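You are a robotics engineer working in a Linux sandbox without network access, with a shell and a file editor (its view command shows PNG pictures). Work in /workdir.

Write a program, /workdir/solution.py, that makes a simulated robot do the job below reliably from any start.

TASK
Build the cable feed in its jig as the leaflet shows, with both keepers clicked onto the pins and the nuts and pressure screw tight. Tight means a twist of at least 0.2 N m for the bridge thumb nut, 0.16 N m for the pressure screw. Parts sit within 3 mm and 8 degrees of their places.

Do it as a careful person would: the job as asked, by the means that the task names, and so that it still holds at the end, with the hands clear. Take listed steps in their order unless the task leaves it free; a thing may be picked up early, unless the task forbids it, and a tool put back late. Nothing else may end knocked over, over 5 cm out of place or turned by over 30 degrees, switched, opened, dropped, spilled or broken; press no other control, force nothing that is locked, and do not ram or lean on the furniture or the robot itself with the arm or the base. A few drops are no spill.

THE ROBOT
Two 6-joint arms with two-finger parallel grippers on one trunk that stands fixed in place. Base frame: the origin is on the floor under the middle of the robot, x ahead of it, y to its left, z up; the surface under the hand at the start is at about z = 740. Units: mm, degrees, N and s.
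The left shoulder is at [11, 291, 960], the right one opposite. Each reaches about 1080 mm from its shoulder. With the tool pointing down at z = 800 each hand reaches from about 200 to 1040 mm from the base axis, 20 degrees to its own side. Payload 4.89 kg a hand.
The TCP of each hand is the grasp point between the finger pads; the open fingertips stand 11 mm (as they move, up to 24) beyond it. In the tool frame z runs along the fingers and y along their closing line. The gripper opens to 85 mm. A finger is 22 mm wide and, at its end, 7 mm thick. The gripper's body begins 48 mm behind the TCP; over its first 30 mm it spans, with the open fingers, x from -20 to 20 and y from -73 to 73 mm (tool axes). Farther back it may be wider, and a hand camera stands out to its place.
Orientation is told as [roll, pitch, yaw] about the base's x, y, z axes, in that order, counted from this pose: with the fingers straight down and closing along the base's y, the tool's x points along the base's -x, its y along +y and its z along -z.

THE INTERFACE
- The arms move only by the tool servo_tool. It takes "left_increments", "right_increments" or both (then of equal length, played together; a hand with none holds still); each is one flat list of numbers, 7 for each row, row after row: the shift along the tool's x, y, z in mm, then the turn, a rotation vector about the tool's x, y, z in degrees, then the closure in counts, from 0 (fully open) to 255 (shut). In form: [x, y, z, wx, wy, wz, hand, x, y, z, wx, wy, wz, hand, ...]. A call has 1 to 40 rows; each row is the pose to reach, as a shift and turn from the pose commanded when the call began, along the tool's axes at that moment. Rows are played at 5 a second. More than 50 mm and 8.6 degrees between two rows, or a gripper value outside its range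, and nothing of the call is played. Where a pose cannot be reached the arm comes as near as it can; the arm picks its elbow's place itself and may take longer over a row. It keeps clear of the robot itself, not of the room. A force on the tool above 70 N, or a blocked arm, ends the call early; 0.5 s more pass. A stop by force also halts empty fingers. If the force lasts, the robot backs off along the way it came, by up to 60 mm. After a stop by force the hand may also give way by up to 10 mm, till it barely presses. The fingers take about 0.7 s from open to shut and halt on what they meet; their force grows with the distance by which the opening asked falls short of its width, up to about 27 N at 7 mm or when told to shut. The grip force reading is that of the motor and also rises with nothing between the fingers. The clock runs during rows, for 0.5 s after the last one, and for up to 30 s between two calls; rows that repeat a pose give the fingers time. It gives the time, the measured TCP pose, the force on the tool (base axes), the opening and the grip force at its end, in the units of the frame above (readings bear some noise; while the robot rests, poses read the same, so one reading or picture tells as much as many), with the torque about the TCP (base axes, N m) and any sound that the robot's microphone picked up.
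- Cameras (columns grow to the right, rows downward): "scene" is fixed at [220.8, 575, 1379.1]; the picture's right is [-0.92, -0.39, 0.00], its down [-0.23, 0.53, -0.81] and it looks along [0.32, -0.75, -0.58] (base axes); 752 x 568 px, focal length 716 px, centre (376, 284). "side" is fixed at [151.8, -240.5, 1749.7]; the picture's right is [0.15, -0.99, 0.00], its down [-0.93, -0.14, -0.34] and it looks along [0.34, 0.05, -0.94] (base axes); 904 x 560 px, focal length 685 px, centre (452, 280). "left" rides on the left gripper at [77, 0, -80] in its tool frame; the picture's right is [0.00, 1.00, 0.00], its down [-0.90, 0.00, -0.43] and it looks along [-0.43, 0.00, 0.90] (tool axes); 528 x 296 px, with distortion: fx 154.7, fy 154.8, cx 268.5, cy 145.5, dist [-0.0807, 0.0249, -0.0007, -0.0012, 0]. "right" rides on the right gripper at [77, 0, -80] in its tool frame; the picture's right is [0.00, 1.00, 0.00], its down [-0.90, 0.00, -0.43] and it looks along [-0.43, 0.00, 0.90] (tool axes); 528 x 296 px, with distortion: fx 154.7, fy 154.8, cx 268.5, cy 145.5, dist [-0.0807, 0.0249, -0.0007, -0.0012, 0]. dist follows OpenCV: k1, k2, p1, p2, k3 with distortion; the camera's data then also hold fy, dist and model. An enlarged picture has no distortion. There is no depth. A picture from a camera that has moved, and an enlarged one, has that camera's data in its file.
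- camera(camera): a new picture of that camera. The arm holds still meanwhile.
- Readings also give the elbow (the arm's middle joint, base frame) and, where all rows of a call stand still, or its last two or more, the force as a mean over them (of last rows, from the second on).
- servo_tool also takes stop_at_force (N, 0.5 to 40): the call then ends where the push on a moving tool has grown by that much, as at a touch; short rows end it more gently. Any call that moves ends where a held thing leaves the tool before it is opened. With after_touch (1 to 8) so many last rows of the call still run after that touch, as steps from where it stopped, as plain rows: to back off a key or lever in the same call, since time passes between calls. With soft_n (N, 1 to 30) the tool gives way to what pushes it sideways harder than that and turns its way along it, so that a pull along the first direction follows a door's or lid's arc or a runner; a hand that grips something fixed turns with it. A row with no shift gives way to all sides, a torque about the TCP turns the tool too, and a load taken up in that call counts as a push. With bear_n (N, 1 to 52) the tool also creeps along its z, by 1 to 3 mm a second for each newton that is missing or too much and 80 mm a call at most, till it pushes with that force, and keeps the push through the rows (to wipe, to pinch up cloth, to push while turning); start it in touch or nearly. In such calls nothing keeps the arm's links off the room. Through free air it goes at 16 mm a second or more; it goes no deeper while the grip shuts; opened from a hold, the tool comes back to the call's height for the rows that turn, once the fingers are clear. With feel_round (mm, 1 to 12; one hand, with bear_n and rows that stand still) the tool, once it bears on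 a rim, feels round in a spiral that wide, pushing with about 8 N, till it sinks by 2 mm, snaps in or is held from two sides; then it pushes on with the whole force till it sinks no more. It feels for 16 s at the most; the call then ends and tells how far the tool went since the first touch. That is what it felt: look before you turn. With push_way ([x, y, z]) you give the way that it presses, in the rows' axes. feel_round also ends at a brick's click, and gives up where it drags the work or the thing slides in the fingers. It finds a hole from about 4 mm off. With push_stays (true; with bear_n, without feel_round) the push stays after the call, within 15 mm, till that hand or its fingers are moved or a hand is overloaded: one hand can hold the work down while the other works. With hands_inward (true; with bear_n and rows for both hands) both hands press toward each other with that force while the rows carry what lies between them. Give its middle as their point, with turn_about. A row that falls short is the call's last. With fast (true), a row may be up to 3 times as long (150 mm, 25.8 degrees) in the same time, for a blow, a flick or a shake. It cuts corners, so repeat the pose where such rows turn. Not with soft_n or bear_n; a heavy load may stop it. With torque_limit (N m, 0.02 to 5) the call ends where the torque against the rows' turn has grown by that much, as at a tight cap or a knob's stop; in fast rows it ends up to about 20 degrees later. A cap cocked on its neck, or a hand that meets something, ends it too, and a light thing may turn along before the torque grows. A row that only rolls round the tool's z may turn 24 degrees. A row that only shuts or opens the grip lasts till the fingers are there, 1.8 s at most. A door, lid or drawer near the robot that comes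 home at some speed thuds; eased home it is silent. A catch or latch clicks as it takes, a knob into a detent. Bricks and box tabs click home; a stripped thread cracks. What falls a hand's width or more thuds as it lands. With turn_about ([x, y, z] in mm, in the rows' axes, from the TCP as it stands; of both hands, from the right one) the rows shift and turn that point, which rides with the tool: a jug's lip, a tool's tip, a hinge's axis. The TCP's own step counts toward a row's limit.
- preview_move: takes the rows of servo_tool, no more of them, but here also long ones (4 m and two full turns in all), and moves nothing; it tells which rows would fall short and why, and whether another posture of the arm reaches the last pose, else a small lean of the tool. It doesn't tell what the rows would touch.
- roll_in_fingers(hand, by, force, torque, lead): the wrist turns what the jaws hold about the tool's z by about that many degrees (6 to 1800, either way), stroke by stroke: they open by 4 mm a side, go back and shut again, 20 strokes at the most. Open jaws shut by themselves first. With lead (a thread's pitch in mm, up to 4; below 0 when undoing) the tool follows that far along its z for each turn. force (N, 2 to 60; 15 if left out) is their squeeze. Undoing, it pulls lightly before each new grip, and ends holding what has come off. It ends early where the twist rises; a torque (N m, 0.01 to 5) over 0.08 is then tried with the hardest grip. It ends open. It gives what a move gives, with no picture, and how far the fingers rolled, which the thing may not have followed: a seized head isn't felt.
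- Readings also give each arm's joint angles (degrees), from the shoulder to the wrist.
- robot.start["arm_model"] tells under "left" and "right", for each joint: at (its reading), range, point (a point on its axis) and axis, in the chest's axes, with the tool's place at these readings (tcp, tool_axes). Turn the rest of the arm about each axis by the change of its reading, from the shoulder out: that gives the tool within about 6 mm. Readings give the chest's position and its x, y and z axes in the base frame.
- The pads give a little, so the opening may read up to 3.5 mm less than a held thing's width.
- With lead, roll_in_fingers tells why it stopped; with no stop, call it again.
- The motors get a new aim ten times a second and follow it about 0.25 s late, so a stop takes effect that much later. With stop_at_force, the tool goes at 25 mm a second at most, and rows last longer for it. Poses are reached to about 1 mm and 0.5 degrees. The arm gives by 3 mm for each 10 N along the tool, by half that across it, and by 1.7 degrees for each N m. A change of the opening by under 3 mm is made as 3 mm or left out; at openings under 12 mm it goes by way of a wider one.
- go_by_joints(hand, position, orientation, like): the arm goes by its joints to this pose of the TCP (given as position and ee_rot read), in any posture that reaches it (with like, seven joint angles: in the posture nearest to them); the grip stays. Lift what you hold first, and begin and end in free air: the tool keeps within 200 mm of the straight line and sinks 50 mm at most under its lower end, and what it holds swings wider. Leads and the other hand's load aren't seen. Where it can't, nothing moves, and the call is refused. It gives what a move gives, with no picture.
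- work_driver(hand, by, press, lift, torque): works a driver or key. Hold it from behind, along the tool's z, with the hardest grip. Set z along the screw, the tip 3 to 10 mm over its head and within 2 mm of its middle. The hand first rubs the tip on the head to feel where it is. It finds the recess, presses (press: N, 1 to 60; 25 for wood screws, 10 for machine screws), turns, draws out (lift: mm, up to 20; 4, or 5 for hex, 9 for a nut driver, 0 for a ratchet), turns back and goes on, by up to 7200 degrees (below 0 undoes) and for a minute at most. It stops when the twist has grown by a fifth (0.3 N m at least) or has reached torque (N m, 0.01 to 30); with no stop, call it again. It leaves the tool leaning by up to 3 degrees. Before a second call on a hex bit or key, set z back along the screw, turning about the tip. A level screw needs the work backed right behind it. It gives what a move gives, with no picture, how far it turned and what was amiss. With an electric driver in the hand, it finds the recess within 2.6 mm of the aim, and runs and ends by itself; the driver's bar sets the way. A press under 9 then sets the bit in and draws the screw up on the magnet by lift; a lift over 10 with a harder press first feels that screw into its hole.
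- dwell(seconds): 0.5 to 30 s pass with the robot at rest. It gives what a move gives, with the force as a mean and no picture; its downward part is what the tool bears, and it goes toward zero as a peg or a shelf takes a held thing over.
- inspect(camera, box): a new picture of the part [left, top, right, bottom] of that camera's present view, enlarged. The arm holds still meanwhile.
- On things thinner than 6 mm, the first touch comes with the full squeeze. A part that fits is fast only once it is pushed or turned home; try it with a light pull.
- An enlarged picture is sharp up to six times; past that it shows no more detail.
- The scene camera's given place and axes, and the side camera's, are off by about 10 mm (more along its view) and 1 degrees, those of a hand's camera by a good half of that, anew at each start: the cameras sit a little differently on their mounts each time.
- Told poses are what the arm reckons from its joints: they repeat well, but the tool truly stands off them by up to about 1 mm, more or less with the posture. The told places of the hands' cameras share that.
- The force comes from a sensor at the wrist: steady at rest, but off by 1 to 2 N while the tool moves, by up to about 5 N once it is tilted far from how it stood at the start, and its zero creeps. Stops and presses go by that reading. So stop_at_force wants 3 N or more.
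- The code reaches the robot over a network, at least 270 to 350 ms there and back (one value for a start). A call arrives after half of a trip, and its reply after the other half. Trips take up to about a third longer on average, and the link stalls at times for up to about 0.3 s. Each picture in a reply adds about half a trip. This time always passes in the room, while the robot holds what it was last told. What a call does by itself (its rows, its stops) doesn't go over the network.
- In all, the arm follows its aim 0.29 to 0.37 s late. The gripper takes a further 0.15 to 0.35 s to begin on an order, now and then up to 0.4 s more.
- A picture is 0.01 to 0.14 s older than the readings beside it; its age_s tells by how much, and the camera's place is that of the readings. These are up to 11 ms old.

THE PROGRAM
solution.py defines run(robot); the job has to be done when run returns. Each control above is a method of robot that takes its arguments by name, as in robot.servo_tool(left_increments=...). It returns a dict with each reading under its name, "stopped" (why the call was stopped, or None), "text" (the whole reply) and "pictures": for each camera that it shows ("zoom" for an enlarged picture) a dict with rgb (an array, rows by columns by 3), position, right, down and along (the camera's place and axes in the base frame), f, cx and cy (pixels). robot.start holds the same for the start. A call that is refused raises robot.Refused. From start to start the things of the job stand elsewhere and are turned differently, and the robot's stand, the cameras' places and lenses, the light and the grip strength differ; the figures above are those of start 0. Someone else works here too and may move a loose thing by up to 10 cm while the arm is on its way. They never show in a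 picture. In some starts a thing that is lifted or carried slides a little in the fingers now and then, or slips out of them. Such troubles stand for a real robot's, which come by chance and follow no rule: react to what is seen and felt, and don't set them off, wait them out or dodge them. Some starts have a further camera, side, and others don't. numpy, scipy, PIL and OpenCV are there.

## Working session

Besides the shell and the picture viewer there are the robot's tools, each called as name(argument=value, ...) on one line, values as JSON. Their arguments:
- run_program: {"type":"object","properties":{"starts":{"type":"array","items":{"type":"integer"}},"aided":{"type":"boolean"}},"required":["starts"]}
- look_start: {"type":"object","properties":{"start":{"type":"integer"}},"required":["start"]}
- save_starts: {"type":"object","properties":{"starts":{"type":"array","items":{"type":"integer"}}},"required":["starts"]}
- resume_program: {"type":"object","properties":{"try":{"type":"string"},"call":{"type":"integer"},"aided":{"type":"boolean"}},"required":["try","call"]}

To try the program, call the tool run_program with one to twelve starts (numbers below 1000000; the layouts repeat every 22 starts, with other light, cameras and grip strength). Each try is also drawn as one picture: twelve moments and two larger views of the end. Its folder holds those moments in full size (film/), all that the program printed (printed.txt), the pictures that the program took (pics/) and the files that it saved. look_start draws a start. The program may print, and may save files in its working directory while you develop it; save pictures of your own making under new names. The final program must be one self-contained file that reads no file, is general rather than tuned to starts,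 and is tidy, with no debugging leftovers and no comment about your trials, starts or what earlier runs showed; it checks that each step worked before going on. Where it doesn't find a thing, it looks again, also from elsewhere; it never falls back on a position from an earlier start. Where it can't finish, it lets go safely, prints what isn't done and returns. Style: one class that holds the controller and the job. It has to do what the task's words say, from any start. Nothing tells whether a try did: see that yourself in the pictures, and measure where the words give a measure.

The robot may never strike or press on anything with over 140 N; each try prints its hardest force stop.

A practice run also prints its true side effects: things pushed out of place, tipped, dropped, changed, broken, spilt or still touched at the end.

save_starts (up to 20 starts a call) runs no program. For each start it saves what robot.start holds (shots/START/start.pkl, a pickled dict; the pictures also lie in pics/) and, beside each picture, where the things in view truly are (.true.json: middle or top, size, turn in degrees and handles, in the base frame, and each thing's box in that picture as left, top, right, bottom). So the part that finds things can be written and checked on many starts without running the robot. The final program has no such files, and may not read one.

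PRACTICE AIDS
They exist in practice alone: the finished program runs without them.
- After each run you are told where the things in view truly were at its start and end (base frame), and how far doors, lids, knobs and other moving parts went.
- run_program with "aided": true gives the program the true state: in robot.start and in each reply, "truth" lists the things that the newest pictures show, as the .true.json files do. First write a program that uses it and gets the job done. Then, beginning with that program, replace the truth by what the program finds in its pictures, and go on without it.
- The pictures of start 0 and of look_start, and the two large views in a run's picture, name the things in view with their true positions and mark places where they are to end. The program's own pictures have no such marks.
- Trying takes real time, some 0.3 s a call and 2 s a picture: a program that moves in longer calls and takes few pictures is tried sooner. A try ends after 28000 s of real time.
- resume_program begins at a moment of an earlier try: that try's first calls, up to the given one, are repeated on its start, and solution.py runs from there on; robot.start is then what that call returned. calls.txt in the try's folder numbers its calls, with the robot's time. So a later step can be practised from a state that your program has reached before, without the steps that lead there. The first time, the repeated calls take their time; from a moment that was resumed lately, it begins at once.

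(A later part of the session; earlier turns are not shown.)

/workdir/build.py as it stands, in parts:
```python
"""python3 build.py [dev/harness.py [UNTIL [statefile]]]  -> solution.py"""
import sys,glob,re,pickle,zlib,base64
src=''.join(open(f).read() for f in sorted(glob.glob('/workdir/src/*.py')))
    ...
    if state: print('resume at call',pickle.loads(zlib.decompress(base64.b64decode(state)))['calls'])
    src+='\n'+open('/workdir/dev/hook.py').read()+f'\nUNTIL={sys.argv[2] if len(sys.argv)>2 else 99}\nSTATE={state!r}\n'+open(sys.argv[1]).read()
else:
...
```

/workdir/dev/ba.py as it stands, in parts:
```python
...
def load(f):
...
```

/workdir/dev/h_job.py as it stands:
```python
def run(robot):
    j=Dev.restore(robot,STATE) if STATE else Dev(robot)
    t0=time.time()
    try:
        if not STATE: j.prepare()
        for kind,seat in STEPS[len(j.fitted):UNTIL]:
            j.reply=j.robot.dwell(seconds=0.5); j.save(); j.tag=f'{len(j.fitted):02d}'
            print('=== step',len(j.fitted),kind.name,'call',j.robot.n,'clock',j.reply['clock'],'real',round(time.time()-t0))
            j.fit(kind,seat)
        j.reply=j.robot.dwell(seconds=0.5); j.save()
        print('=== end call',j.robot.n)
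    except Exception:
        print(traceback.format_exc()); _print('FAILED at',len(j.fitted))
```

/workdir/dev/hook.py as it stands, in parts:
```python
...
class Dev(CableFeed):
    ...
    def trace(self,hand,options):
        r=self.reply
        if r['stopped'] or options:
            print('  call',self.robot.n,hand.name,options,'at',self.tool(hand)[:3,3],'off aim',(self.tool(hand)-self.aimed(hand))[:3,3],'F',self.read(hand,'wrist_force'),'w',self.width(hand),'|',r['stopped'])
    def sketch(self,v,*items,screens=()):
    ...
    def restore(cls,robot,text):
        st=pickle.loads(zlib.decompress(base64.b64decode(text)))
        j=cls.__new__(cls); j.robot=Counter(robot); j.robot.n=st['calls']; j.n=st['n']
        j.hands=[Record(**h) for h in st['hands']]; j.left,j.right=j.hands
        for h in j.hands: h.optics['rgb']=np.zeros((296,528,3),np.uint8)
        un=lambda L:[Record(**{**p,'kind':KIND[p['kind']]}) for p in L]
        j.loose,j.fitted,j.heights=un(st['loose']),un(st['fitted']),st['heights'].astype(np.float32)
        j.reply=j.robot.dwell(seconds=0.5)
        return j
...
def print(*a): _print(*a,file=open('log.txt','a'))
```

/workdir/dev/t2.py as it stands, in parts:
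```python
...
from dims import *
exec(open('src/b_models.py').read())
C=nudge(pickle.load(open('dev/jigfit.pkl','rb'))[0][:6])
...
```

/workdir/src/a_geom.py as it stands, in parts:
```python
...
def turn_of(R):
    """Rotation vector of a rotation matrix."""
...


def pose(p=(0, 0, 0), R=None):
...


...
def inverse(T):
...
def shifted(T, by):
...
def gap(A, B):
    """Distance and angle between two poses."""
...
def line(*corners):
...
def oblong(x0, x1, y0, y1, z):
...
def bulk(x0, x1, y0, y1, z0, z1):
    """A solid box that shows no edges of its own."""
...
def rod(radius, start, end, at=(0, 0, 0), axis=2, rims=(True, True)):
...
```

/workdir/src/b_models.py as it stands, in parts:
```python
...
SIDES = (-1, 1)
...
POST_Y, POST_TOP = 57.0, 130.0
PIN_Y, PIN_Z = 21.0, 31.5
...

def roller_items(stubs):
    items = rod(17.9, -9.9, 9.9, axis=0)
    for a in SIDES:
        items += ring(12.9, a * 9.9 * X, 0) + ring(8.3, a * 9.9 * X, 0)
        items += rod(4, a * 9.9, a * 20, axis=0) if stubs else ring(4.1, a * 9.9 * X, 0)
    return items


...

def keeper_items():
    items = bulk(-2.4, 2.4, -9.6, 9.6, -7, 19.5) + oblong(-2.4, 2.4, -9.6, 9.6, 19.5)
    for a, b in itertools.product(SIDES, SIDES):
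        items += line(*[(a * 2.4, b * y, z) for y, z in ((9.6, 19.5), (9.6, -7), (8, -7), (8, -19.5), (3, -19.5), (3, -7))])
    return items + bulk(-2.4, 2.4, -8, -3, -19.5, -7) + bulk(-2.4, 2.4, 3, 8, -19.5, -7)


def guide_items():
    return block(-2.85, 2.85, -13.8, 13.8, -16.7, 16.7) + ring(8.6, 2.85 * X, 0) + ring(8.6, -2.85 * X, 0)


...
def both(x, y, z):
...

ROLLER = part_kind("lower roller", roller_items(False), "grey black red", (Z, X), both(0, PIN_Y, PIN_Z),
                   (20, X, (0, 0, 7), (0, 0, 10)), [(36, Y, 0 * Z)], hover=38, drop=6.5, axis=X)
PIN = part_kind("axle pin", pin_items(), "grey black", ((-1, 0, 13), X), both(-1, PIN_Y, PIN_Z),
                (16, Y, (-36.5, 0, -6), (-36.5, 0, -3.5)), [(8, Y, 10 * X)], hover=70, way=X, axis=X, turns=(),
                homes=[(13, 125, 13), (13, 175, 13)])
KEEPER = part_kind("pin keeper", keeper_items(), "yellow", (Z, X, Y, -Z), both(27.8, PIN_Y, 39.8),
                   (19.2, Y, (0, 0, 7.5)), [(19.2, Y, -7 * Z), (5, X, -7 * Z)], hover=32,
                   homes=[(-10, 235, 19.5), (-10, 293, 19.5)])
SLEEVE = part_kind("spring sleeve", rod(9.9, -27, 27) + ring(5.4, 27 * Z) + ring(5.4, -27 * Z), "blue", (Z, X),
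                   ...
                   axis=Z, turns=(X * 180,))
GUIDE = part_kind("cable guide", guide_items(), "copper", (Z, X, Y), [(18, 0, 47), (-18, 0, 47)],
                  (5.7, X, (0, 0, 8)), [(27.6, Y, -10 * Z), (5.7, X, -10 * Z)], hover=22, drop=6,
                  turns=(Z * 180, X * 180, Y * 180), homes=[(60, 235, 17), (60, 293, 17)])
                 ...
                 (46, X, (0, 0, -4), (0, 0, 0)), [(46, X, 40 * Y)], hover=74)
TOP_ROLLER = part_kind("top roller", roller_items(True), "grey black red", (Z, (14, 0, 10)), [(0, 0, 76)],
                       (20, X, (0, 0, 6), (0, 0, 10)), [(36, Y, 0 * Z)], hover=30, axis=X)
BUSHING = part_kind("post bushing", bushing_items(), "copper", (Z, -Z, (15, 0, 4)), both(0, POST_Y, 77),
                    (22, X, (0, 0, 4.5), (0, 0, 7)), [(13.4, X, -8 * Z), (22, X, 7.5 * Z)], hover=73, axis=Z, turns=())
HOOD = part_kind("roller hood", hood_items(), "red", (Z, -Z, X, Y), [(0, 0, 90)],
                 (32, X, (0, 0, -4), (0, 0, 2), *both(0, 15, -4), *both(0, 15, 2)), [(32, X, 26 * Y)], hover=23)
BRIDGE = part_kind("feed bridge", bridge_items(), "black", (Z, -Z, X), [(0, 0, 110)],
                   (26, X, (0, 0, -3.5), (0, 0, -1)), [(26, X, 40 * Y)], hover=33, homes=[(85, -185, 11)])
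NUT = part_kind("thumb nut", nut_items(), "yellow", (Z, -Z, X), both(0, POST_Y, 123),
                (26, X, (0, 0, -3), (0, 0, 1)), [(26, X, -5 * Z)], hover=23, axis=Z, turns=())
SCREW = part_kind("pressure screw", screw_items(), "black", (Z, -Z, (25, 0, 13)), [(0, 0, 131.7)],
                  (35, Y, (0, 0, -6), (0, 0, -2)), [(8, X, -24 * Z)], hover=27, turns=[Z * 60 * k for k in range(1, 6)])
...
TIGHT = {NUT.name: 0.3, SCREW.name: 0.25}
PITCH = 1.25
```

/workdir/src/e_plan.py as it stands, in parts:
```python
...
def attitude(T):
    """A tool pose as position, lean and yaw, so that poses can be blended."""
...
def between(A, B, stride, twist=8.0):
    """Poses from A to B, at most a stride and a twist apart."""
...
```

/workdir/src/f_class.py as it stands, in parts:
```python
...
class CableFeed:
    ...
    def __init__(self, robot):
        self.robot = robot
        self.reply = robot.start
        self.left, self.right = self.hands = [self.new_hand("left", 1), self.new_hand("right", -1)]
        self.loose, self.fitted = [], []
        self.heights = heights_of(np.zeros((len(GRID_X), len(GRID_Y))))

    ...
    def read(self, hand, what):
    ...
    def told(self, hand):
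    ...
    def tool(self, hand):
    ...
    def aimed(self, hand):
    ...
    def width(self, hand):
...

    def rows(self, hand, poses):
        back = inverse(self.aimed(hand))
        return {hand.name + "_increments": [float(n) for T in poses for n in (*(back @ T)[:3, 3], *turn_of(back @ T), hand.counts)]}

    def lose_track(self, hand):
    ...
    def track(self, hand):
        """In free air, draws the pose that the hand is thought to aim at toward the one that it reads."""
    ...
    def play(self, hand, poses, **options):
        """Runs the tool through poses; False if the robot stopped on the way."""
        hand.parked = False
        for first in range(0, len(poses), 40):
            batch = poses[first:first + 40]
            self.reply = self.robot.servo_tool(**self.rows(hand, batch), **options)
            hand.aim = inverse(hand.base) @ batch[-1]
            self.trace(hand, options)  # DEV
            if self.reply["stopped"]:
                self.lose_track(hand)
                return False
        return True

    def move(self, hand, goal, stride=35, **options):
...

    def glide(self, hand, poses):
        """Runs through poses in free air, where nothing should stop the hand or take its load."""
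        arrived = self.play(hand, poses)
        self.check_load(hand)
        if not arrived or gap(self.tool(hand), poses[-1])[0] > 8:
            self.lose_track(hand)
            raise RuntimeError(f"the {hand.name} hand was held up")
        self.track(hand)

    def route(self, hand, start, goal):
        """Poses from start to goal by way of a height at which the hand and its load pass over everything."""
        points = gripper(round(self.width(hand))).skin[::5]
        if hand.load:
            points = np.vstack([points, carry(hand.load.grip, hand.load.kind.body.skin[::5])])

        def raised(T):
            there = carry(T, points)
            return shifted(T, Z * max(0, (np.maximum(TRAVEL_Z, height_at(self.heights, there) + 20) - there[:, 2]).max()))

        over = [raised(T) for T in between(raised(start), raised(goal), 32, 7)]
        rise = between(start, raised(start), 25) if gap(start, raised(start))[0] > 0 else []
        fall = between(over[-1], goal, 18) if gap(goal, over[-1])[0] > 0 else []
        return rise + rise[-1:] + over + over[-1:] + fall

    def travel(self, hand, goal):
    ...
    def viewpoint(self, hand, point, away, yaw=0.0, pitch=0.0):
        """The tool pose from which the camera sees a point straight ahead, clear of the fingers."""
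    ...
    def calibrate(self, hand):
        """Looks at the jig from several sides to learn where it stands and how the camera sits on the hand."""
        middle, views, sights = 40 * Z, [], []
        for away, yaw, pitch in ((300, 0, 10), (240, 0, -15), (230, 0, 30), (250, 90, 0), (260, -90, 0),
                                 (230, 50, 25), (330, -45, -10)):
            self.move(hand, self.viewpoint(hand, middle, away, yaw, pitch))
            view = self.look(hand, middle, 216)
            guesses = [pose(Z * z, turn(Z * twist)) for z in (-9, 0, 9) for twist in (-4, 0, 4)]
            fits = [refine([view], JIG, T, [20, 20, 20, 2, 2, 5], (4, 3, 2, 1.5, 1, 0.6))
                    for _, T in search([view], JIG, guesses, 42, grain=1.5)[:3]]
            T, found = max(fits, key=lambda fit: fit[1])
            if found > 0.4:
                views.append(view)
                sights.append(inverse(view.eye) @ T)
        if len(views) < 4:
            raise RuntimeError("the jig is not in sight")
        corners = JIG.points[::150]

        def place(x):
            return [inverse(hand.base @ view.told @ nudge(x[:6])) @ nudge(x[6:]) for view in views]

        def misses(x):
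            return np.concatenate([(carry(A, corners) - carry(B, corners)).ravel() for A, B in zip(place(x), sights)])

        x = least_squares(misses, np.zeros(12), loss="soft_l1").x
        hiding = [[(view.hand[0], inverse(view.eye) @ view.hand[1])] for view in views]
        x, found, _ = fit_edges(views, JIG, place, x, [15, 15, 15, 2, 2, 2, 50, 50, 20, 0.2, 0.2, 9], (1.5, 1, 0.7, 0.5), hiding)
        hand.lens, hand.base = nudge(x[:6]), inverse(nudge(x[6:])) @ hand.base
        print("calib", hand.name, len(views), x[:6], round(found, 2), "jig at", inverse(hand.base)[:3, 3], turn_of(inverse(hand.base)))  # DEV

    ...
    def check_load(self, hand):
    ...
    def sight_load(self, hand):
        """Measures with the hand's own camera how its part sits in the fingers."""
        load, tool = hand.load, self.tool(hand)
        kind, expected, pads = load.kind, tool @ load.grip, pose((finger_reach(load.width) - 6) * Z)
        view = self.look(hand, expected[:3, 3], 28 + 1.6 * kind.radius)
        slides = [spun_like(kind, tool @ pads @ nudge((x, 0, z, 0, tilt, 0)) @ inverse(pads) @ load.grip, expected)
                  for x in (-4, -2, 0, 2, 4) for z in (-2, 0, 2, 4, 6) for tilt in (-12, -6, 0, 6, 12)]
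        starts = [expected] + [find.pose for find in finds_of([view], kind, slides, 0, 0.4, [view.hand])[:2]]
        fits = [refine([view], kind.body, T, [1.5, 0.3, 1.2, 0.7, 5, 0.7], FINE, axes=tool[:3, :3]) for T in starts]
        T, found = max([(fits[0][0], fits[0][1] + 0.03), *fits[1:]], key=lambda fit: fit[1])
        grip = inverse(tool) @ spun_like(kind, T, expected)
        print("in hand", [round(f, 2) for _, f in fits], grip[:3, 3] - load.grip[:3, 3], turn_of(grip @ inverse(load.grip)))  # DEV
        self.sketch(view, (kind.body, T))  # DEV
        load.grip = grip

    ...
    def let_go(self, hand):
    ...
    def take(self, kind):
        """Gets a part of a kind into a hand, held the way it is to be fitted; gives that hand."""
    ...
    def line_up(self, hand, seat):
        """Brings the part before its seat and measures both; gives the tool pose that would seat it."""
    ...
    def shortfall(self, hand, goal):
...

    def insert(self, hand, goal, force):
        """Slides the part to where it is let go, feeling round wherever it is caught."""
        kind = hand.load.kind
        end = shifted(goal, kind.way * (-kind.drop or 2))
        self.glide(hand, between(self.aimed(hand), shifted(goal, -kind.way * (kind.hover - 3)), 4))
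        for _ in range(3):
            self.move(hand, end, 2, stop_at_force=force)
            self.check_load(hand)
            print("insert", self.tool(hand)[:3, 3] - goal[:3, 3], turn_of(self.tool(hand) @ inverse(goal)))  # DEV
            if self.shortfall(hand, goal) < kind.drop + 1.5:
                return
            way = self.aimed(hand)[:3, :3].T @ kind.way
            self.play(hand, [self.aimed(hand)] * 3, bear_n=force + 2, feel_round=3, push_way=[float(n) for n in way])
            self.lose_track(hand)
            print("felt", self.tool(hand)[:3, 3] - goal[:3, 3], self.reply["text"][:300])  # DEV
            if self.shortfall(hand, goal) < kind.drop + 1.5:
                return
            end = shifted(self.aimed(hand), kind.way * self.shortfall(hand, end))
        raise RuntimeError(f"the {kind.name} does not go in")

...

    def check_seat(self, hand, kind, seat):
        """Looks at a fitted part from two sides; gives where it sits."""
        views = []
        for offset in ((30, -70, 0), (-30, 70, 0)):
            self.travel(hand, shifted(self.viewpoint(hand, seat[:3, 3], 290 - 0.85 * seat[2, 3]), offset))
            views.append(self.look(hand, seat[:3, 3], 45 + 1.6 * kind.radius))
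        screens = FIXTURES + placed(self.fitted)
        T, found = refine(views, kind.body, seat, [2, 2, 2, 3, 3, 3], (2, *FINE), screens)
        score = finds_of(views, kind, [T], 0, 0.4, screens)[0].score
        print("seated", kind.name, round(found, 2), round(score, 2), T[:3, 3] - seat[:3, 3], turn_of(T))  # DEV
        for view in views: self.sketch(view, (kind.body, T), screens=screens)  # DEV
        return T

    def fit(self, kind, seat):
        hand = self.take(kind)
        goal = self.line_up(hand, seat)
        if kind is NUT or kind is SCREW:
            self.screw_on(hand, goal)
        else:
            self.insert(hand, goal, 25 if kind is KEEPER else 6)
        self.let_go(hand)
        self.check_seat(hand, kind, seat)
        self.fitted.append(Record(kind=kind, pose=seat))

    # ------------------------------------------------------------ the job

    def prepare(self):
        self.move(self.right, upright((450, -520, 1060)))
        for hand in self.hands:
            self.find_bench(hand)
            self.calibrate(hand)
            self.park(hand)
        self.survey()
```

```bash
cd /workdir && python3 - <<'EOF'
p='src/b_models.py'; s=open(p).read()
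a=s.index("def keeper_items"); b=s.index("def guide_items")
s=s[:a]+'''def keeper_items():
    items = bulk(-2.4, 2.4, -9.9, 9.9, -7.6, 19.5) + oblong(-2.4, 2.4, -9.9, 9.9, 19.5)
    for b in SIDES:
        items += bulk(-2.4, 2.4, b * 3.1, b * 9.9, -19, -7.6) + line((-2.4, b * 9.9, -19), (2.4, b * 9.9, -19))
        for a in SIDES:
            items += line(*[(a * 2.4, b * y, z) for y, z in ((9.9, 19.5), (9.9, -19), (3.1, -19), (3.1, -7.6), (0, -7.6))])
    return items


'''+s[b:]
s=s.replace("def roller_items(stubs):\n    items = rod(17.9,","def roller_items(stubs):\n    items = rod(17.45 if stubs else 17.9,")
s=s.replace("(Z, X), both(0, PIN_Y, PIN_Z),\n                   (20, X, (0, 0, 7), (0, 0, 10)), [(36, Y, 0 * Z)], hover=38, drop=6.5","(Z, X), both(0, PIN_Y, 30.2),\n                   (20, X, (0, 0, 7), (0, 0, 10)), [(36, Y, 0 * Z)], hover=39, drop=8")
s=s.replace("both(-1, PIN_Y, PIN_Z)","both(-0.5, PIN_Y, 31)")
s=s.replace("homes=[(13, 125, 13), (13, 175, 13)]","homes=[(14, 125, 13), (14, 175, 13)]")
s=s.replace("both(27.8, PIN_Y, 39.8),\n                   (19.2, Y, (0, 0, 7.5)), [(19.2, Y, -7 * Z), (5, X, -7 * Z)], hover=32,\n                   homes=[(-10, 235, 19.5), (-10, 293, 19.5)])",
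 "both(28.2, PIN_Y, 41.7),\n                   (20, Y, (0, 0, 6)), [(20, Y, -7 * Z), (5, X, -7 * Z)], hover=30,\n                   homes=[(-9.5, 235, 19.5), (-9.5, 293, 19.5)])")
s=s.replace("[(18, 0, 47), (-18, 0, 47)]","[(18, 0, 46.8), (-18, 0, 46.8)]").replace("hover=22, drop=6,","hover=22, drop=7.5,")
s=s.replace("[(0, 0, 76)],\n                       (20, X, (0, 0, 6), (0, 0, 10)), [(36, Y, 0 * Z)], hover=30","[(0, 0, 74.6)],\n                       (20, X, (0, 0, 7), (0, 0, 10)), [(35, Y, 0 * Z)], hover=31")
s=s.replace("both(0, POST_Y, 77)","both(0, POST_Y, 77.8)").replace("[(0, 0, 90)]","[(0, 0, 90.6)]").replace("[(0, 0, 110)]","[(0, 0, 111.2)]").replace("both(0, POST_Y, 123)","both(0, POST_Y, 124.2)")
open(p,'w').write(s)

p='src/f_class.py'; s=open(p).read()
s=s.replace('''        self.loose, self.fitted = [], []
''','''        self.loose, self.fitted, self.heard = [], [], ""
''')
s=s.replace('''    def rows(self, hand, poses):''','''    def command(self, control, **arguments):
        self.reply = getattr(self.robot, control)(**arguments)
        self.heard += " ".join(line for line in self.reply["text"].splitlines() if line.startswith("heard"))

    def rows(self, hand, poses):''')
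s=s.replace("self.reply = self.robot.servo_tool(**self.rows(hand, batch), **options)","self.command(\"servo_tool\", **self.rows(hand, batch), **options)")
a=s.index("    def glide("); b=s.index("    def route(")
s=s[:a]+'''    def glide(self, hand, poses):
        """Runs through poses in free air, where nothing should stop the hand or take its load."""
        for _ in range(2):
            arrived = self.play(hand, poses)
            self.check_load(hand)
            self.track(hand)
            if arrived and gap(self.tool(hand), poses[-1])[0] < 3:
                return
            print("glide missed", self.tool(hand)[:3, 3], poses[-1][:3, 3], self.reply["text"].replace("\\n", " | ")[:700])  # DEV
            if not arrived:
                break
            poses = between(self.aimed(hand), poses[-1], 15)
        raise RuntimeError(f"the {hand.name} hand was held up")

    def ease(self, hand):
        """Gives way by as much as the arm is strained, so that it barely presses."""
        R = self.told(hand)[:3, :3]
        force = R.T @ self.read(hand, "wrist_force")
        if np.linalg.norm(force) > 3:
            self.play(hand, [self.aimed(hand) @ pose(force * (0.15, 0.15, 0.3))] * 2)
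        self.lose_track(hand)

'''+s[b:]
s=s.replace('''            self.move(hand, self.viewpoint(hand, middle, away, yaw, pitch))
''','''            self.move(hand, self.viewpoint(hand, middle, away, yaw, pitch))
            print("calib pose", gap(self.tool(hand), self.aimed(hand)), self.reply["text"].replace("\\n", " | ")[:700]) if gap(self.tool(hand), self.aimed(hand))[0] > 2 else 0  # DEV
            self.track(hand)
''')
s=s.replace("[1.5, 0.3, 1.2, 0.7, 5, 0.7]","[1.5, 1, 1, 0.7, 4, 0.7]")
a=s.index("    def insert("); b=s.index("    def check_seat(")
s=s[:a]+'''    def press(self, hand, force, rows=3, **options):
        """Bears on the part along its way with a force."""
        way = self.aimed(hand)[:3, :3].T @ hand.load.kind.way
        self.play(hand, [self.aimed(hand)] * rows, bear_n=force, push_way=[float(n) for n in way], **options)
        self.ease(hand)
        self.check_load(hand)

    def insert(self, hand, goal, short):
        """Slides the part in till it is at most `short` from its seat, feeling round wherever it is caught."""
        kind = hand.load.kind
        self.glide(hand, between(self.aimed(hand), shifted(goal, -kind.way * (kind.hover - 3)), 4))
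        for _ in range(3):
            ahead = self.shortfall(hand, goal) - (kind.drop or -2.5)
            self.move(hand, shifted(self.aimed(hand), kind.way * ahead), 2, stop_at_force=6)
            self.check_load(hand)
            print("insert", self.tool(hand)[:3, 3] - goal[:3, 3], turn_of(self.tool(hand) @ inverse(goal)))  # DEV
            if self.shortfall(hand, goal) > short:
                self.press(hand, 8, feel_round=3)
                print("felt", self.tool(hand)[:3, 3] - goal[:3, 3], turn_of(self.tool(hand) @ inverse(goal)))  # DEV
            if self.shortfall(hand, goal) < short:
                return
        raise RuntimeError(f"the {kind.name} does not go in")

    def click_on(self, hand, goal):
        """Slides a keeper down over its pin and presses it till it snaps."""
        self.heard = ""
        self.insert(hand, goal, 6)
        for force in (18, 28, 38):
            if "snap" in self.heard or "click" in self.heard:
                return
            self.press(hand, force, 10)
            print("pressed", force, self.tool(hand)[:3, 3] - goal[:3, 3])  # DEV
        if "snap" not in self.heard and "click" not in self.heard:
            raise RuntimeError("the pin keeper does not click")

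    def screw_on(self, hand, goal):
        """Sets a nut or the screw on its thread and turns it till it is tight."""
        kind = hand.load.kind
        self.glide(hand, between(self.aimed(hand), shifted(goal, Z * (kind.hover - 3)), 4))
        self.move(hand, goal, 1.2, stop_at_force=4)
        print("set on", self.tool(hand)[:3, 3] - goal[:3, 3])  # DEV
        for _ in range(6):
            self.command("roll_in_fingers", hand=hand.name, by=1800, lead=PITCH, torque=TIGHT[kind.name])
            self.lose_track(hand)
            print("rolled", self.tool(hand)[:3, 3] - goal[:3, 3], attitude(self.tool(hand))[6], self.width(hand), self.reply["stopped"], "|", self.reply["text"].replace("\\n", " | "))  # DEV
            if self.reply["stopped"]:
                break

'''+s[b:]
a=s.index("    def fit(self"); b=s.index("    def prepare(")
s=s[:a]+'''    def fit(self, kind, seat):
        hand = next((hand for hand in self.hands if hand.load), None) or self.take(kind)
        goal = self.line_up(hand, seat)
        if kind is NUT or kind is SCREW:
            self.screw_on(hand, goal)
        elif kind is KEEPER:
            self.click_on(hand, goal)
        else:
            self.insert(hand, goal, kind.drop + 2)
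        self.ease(hand)
        self.let_go(hand)
        self.check_seat(hand, kind, seat)
        self.fitted.append(Record(kind=kind, pose=seat))

    # ------------------------------------------------------------ the job

    def step(self, kind, seat):
        for attempt in range(3):
            try:
                return self.fit(kind, seat)
            except RuntimeError as trouble:
                print("TROUBLE", trouble)  # DEV
                if any(hand.load for hand in self.hands) or attempt == 2:
                    raise

'''+s[b:]
open(p,'w').write(s)
p='dev/h_job.py'; s=open(p).read()
s=s.replace("j.fit(kind,seat)","j.step(kind,seat)")
open(p,'w').write(s)
p='dev/hook.py'; s=open(p).read()
s=s.replace("j.n=st['n']","j.n=st['n']; j.heard=''").replace("'|',r['stopped'])","'|',(r['stopped'] or '')[:90])")
open(p,'w').write(s)
EOF
python3 build.py dev/h_job.py 99 runs/012_start0/state16.txt; git add -A src dev/*.py build.py >/dev/null 2>&1; git commit -qm "first job" 2>&1 | tail -1
```

```text
resume at call 450
bash: line 232: git: command not found
```

resume_program(try="012_start0", call=450)

```text
start 0: the program ran to its end; ended at 1718 s after 108 calls; force stops 0; side effects: none; picture: runs/013_start0/film.png
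truly, at the start (base frame, mm): lower roller middle [658.0, 68.0, 775.0], turned 141.0 degrees; axle pin middle [574.0, 20.0, 770.0], turned -90.0 degrees; cable guide middle [620.0, 130.0, 774.0], turned -90.0 degrees; spring sleeve middle [649.0, -160.0, 784.0], turned 122.0 degrees; post bushing middle [573.0, -350.0, 769.0], turned -21.0 degrees; lower roller middle [379.0, 129.0, 758.0], turned 63.0 degrees; axle pin middle [574.0, 70.0, 770.0], turned -90.0 degrees; cable guide middle [620.0, 188.0, 774.0], turned -90.0 degrees; spring sleeve middle [566.0, -208.0, 784.0], turned 31.0 degrees; post bushing middle [733.0, -312.0, 752.0], turned 82.0 degrees; roller yoke middle [432.0, -225.0, 769.0], turned 117.0 degrees; top roller middle [661.0, -27.0, 775.0], turned -2.0 degrees; roller hood middle [458.0, -451.0, 762.0], turned -65.0 degrees; feed bridge middle [645.0, -290.0, 770.0], turned -90.0 degrees; pin keeper middle [550.0, 130.0, 776.0], turned -90.0 degrees; bridge thumb nut middle [609.0, -434.0, 765.0], turned -94.0 degrees
truly, at the end (base frame, mm): lower roller middle [561.0, -126.0, 787.0], turned 90.0 degrees; axle pin middle [560.0, -126.0, 788.0], turned -90.0 degrees; cable guide middle [543.0, -105.0, 803.0], turned -90.0 degrees; spring sleeve middle [560.0, -48.0, 794.0], turned 127.0 degrees; post bushing middle [560.0, -48.0, 835.0], turned 9.0 degrees; lower roller middle [561.0, -84.0, 787.0], turned 90.0 degrees; axle pin middle [560.0, -84.0, 788.0], turned -90.0 degrees; cable guide middle [579.0, -105.0, 803.0], turned -90.0 degrees; spring sleeve middle [560.0, -162.0, 794.0], turned 89.0 degrees; post bushing middle [561.0, -162.0, 835.0], turned 166.0 degrees; roller yoke middle [560.0, -105.0, 833.0], turned 90.0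 degrees; top roller middle [560.0, -105.0, 831.0], turned -90.0 degrees; roller hood middle [560.0, -105.0, 847.0], turned -90.0 degrees; feed bridge middle [560.0, -105.0, 870.0], turned -90.0 degrees; pin keeper middle [589.0, -126.0, 799.0], turned -90.0 degrees; bridge thumb nut middle [561.0, -162.0, 881.0], turned -29.0 degrees
```

```bash
cd /workdir && cat runs/013_start0/log.txt | cut -c1-260 | head -150
```

```text
=== step 16 thumb nut call 452 clock 1023.7 real 1
examine thumb nut -> thumb nut [  49.05 -328.18    8.  ] [0. 0. 1.] 1.34 0.83
plan fit 0.1 40 [  49.05 -328.18   28.71    0.      0.      0.      5.29]
last look 0.09 0.14 [-1.06  1.7   0.  ] [ 0.  0. -0.]
TROUBLE the thumb nut is no longer where it was
examine thumb nut -> thumb nut [ -41.27 -359.47   -9.  ] [-0.  0.  1.] 1.32 0.89
plan fit 0.9 40 [ -41.27 -359.47   11.71    0.      0.      0.     56.62]
last look 1.26 0.93 [-0.11  0.02  0.  ] [ 0.06 -0.04 -0.  ]
  call 468 right {'stop_at_force': 7} at [ -41.52 -360.07   11.91] off aim [-0.12 -0.6   0.2 ] F [-0.3  0.   0.5] w 39.6 | 
clasp thumb nut 26 26.0
twin [  0.    57.   144.91   0.    -0.     0.     0.  ] room 6.0
in hand [0.87, 0.86, 0.69] [-0.68 -0.23 -0.02] [ 0.02 -0.17 -0.  ]
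jig seen 0.8 [0.4  0.25 0.04] [-0.   -0.02  0.01]
  call 475 right {'stop_at_force': 4} at [ -0.04  57.47 151.66] off aim [ 0.24 -0.01  6.74] F [0.1 0.1 0.8] w 26.0 | stopped in row 13 (right hand): the force on the tool changed by as much as was asked; the
set on [ 0.24 -0.01  6.74]
rolled [0.34 0.09 4.14] -129.27985855960742 38.8 None | clock: 1136.3 | left_position: [459.7, 324.9, 1066.3] | left_ee_rot: [-0.1, 0.1, 0.1] | left_wrist_force: [-0.9, 0.5, 0.0] | left_mean force: [-0.83, 0.27, 0.1] | left_torque: [-0.07, -0.12, -0.02] | left
rolled [ 0.45 -0.01  1.54] -129.07913743529954 38.8 None | clock: 1201.0 | left_position: [459.7, 324.9, 1066.3] | left_ee_rot: [-0.1, 0.1, 0.1] | left_wrist_force: [-1.0, 0.1, -0.4] | left_mean force: [-0.83, 0.27, -0.01] | left_torque: [-0.01, -0.16, -0.02] 
rolled [ 0.85 -0.01  1.44] 17.01968129385104 38.8 the twist at the wrist rose to the torque asked for | clock: 1260.2 | left_position: [459.7, 324.9, 1066.3] | left_ee_rot: [-0.1, 0.1, 0.1] | left_wrist_force: [-0.9, 0.3, 0.0] | left_mean force: [-0.89, 0.22, 
seated thumb nut 0.86 1.17 [0.89 0.61 0.08] [0.13 0.29 0.  ]
=== step 17 thumb nut call 485 clock 1270.5 real 480
examine thumb nut -> pin keeper [  42.42 -334.63    8.69] [-0.32  0.95 -0.  ] 0.26 0.54
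survey 0 [('screw', [-3, -298, 36], 1.0, 0.97), ('nut', [89, -284, 8], 1.0, 1.13)]
examine thumb nut -> thumb nut [  89.55 -284.38    8.  ] [0. 0. 1.] 1.33 0.84
plan fit 0.0 40 [  89.55 -284.38   28.71    0.      0.      0.     -1.44]
last look 1.25 0.87 [ 0.69 -0.36 -0.03] [-0.01 -0.03  0.  ]
  call 516 right {'stop_at_force': 7} at [  89.96 -284.94   28.43] off aim [-0.28 -0.2  -0.25] F [-0.5 -0.1  0.8] w 40.4 | 
clasp thumb nut 26 25.6
twin [ -0.   -57.   144.91   0.    -0.     0.    -0.  ] room 6.0
in hand [0.86, 0.84, 0.8] [-0.61  0.03  0.05] [ 0.12 -0.51 -0.  ]
jig seen 0.78 [0.35 0.37 0.03] [-0.  0. -0.]
  call 523 right {'stop_at_force': 4} at [  0.51 -56.63 151.35] off aim [0.57 0.07 6.35] F [-0.2 -0.1  0.6] w 25.6 | stopped in row 14 (right hand): the force on the tool changed by as much as was asked; the
set on [0.57 0.07 6.35]
rolled [ 0.48 -0.34  4.15] -139.87716172438985 38.4 None | clock: 1414.2 | left_position: [460.7, 325.7, 1066.9] | left_ee_rot: [-0.2, 0.3, 0.1] | left_wrist_force: [-0.5, -0.5, 0.2] | left_mean force: [-0.47, -0.5, 0.36] | left_torque: [0.08, -0.07, -0.02] | 
rolled [ 0.28 -0.44  1.45] -139.67973446290858 38.4 None | clock: 1480.3 | left_position: [460.7, 325.7, 1066.9] | left_ee_rot: [-0.2, 0.3, 0.1] | left_wrist_force: [-0.4, -0.4, 0.1] | left_mean force: [-0.54, -0.47, 0.38] | left_torque: [0.06, -0.07, -0.03] |
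rolled [ 0.08 -0.14  1.05] -18.3789785030049 38.8 the twist at the wrist rose to the torque asked for | clock: 1551.0 | left_position: [460.7, 325.7, 1066.9] | left_ee_rot: [-0.2, 0.3, 0.1] | left_wrist_force: [-0.3, -0.4, 0.5] | left_mean force: [-0.42, -0.46
seated thumb nut 0.88 1.19 [0.12 0.35 0.29] [0.42 0.16 0.  ]
=== step 18 pressure screw call 533 clock 1562.0 real 984
examine pressure screw -> pressure screw [  -3.25 -297.52   35.09] [-0. -0.  1.] 0.92 0.7
plan fit 0.5 49 [  -3.25 -297.52   52.01    0.      0.      0.    -29.86]
last look 0.73 0.63 [ 0.94  0.11 -0.03] [-0.02  0.    0.02]
  call 542 right {'stop_at_force': 7} at [  -2.29 -296.5    51.52] off aim [ 0.02  0.9  -0.47] F [ 0.  -0.6 -0.1] w 48.8 | 
clasp pressure screw 35 35.2
twin [ -0.    -0.   148.63   0.     0.     0.    -0.  ] room 6.0
in hand [0.68, 0.65, 0.64] [-0.06 -0.14 -0.28] [0.07 0.96 0.07]
jig seen 0.76 [0.54 0.33 0.03] [ 0.   -0.   -0.05]
carrier seen 0.9 [  1.11  -0.24 110.07] [ 0.01 -0.   -0.37]
  call 549 right {'stop_at_force': 4} at [  0.66   0.08 167.4 ] off aim [-0.1   0.21 20.19] F [-1.4 -0.6  0.4] w 35.2 | stopped in row 7 (right hand): the force on the tool changed by as much as was asked; the 
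set on [-0.1   0.21 20.19]
rolled [ 0.1  -0.09 17.19] -129.87883637225804 52.4 None | clock: 1661.3 | left_position: [460.7, 325.7, 1066.9] | left_ee_rot: [-0.2, 0.3, 0.1] | left_wrist_force: [-0.6, 0.4, 0.5] | left_mean force: [-0.65, 0.45, 0.54] | left_torque: [-0.06, -0.11, 0.0] | le
rolled [-2.4   2.91 20.18] 50.419326307349436 0.0 the grip shut on nothing | clock: 1706.5 | left_position: [460.6, 325.7, 1066.9] | left_ee_rot: [-0.2, 0.3, 0.1] | left_wrist_force: [-1.1, 0.5, 0.3] | left_mean force: [-1.27, 0.5, 0.35] | left_torque: [-0.07,
seated pressure screw 0.42 0.36 [ 0.32 -0.4   2.3 ] [ 0.07  1.12 -0.66]
=== end call 558
```

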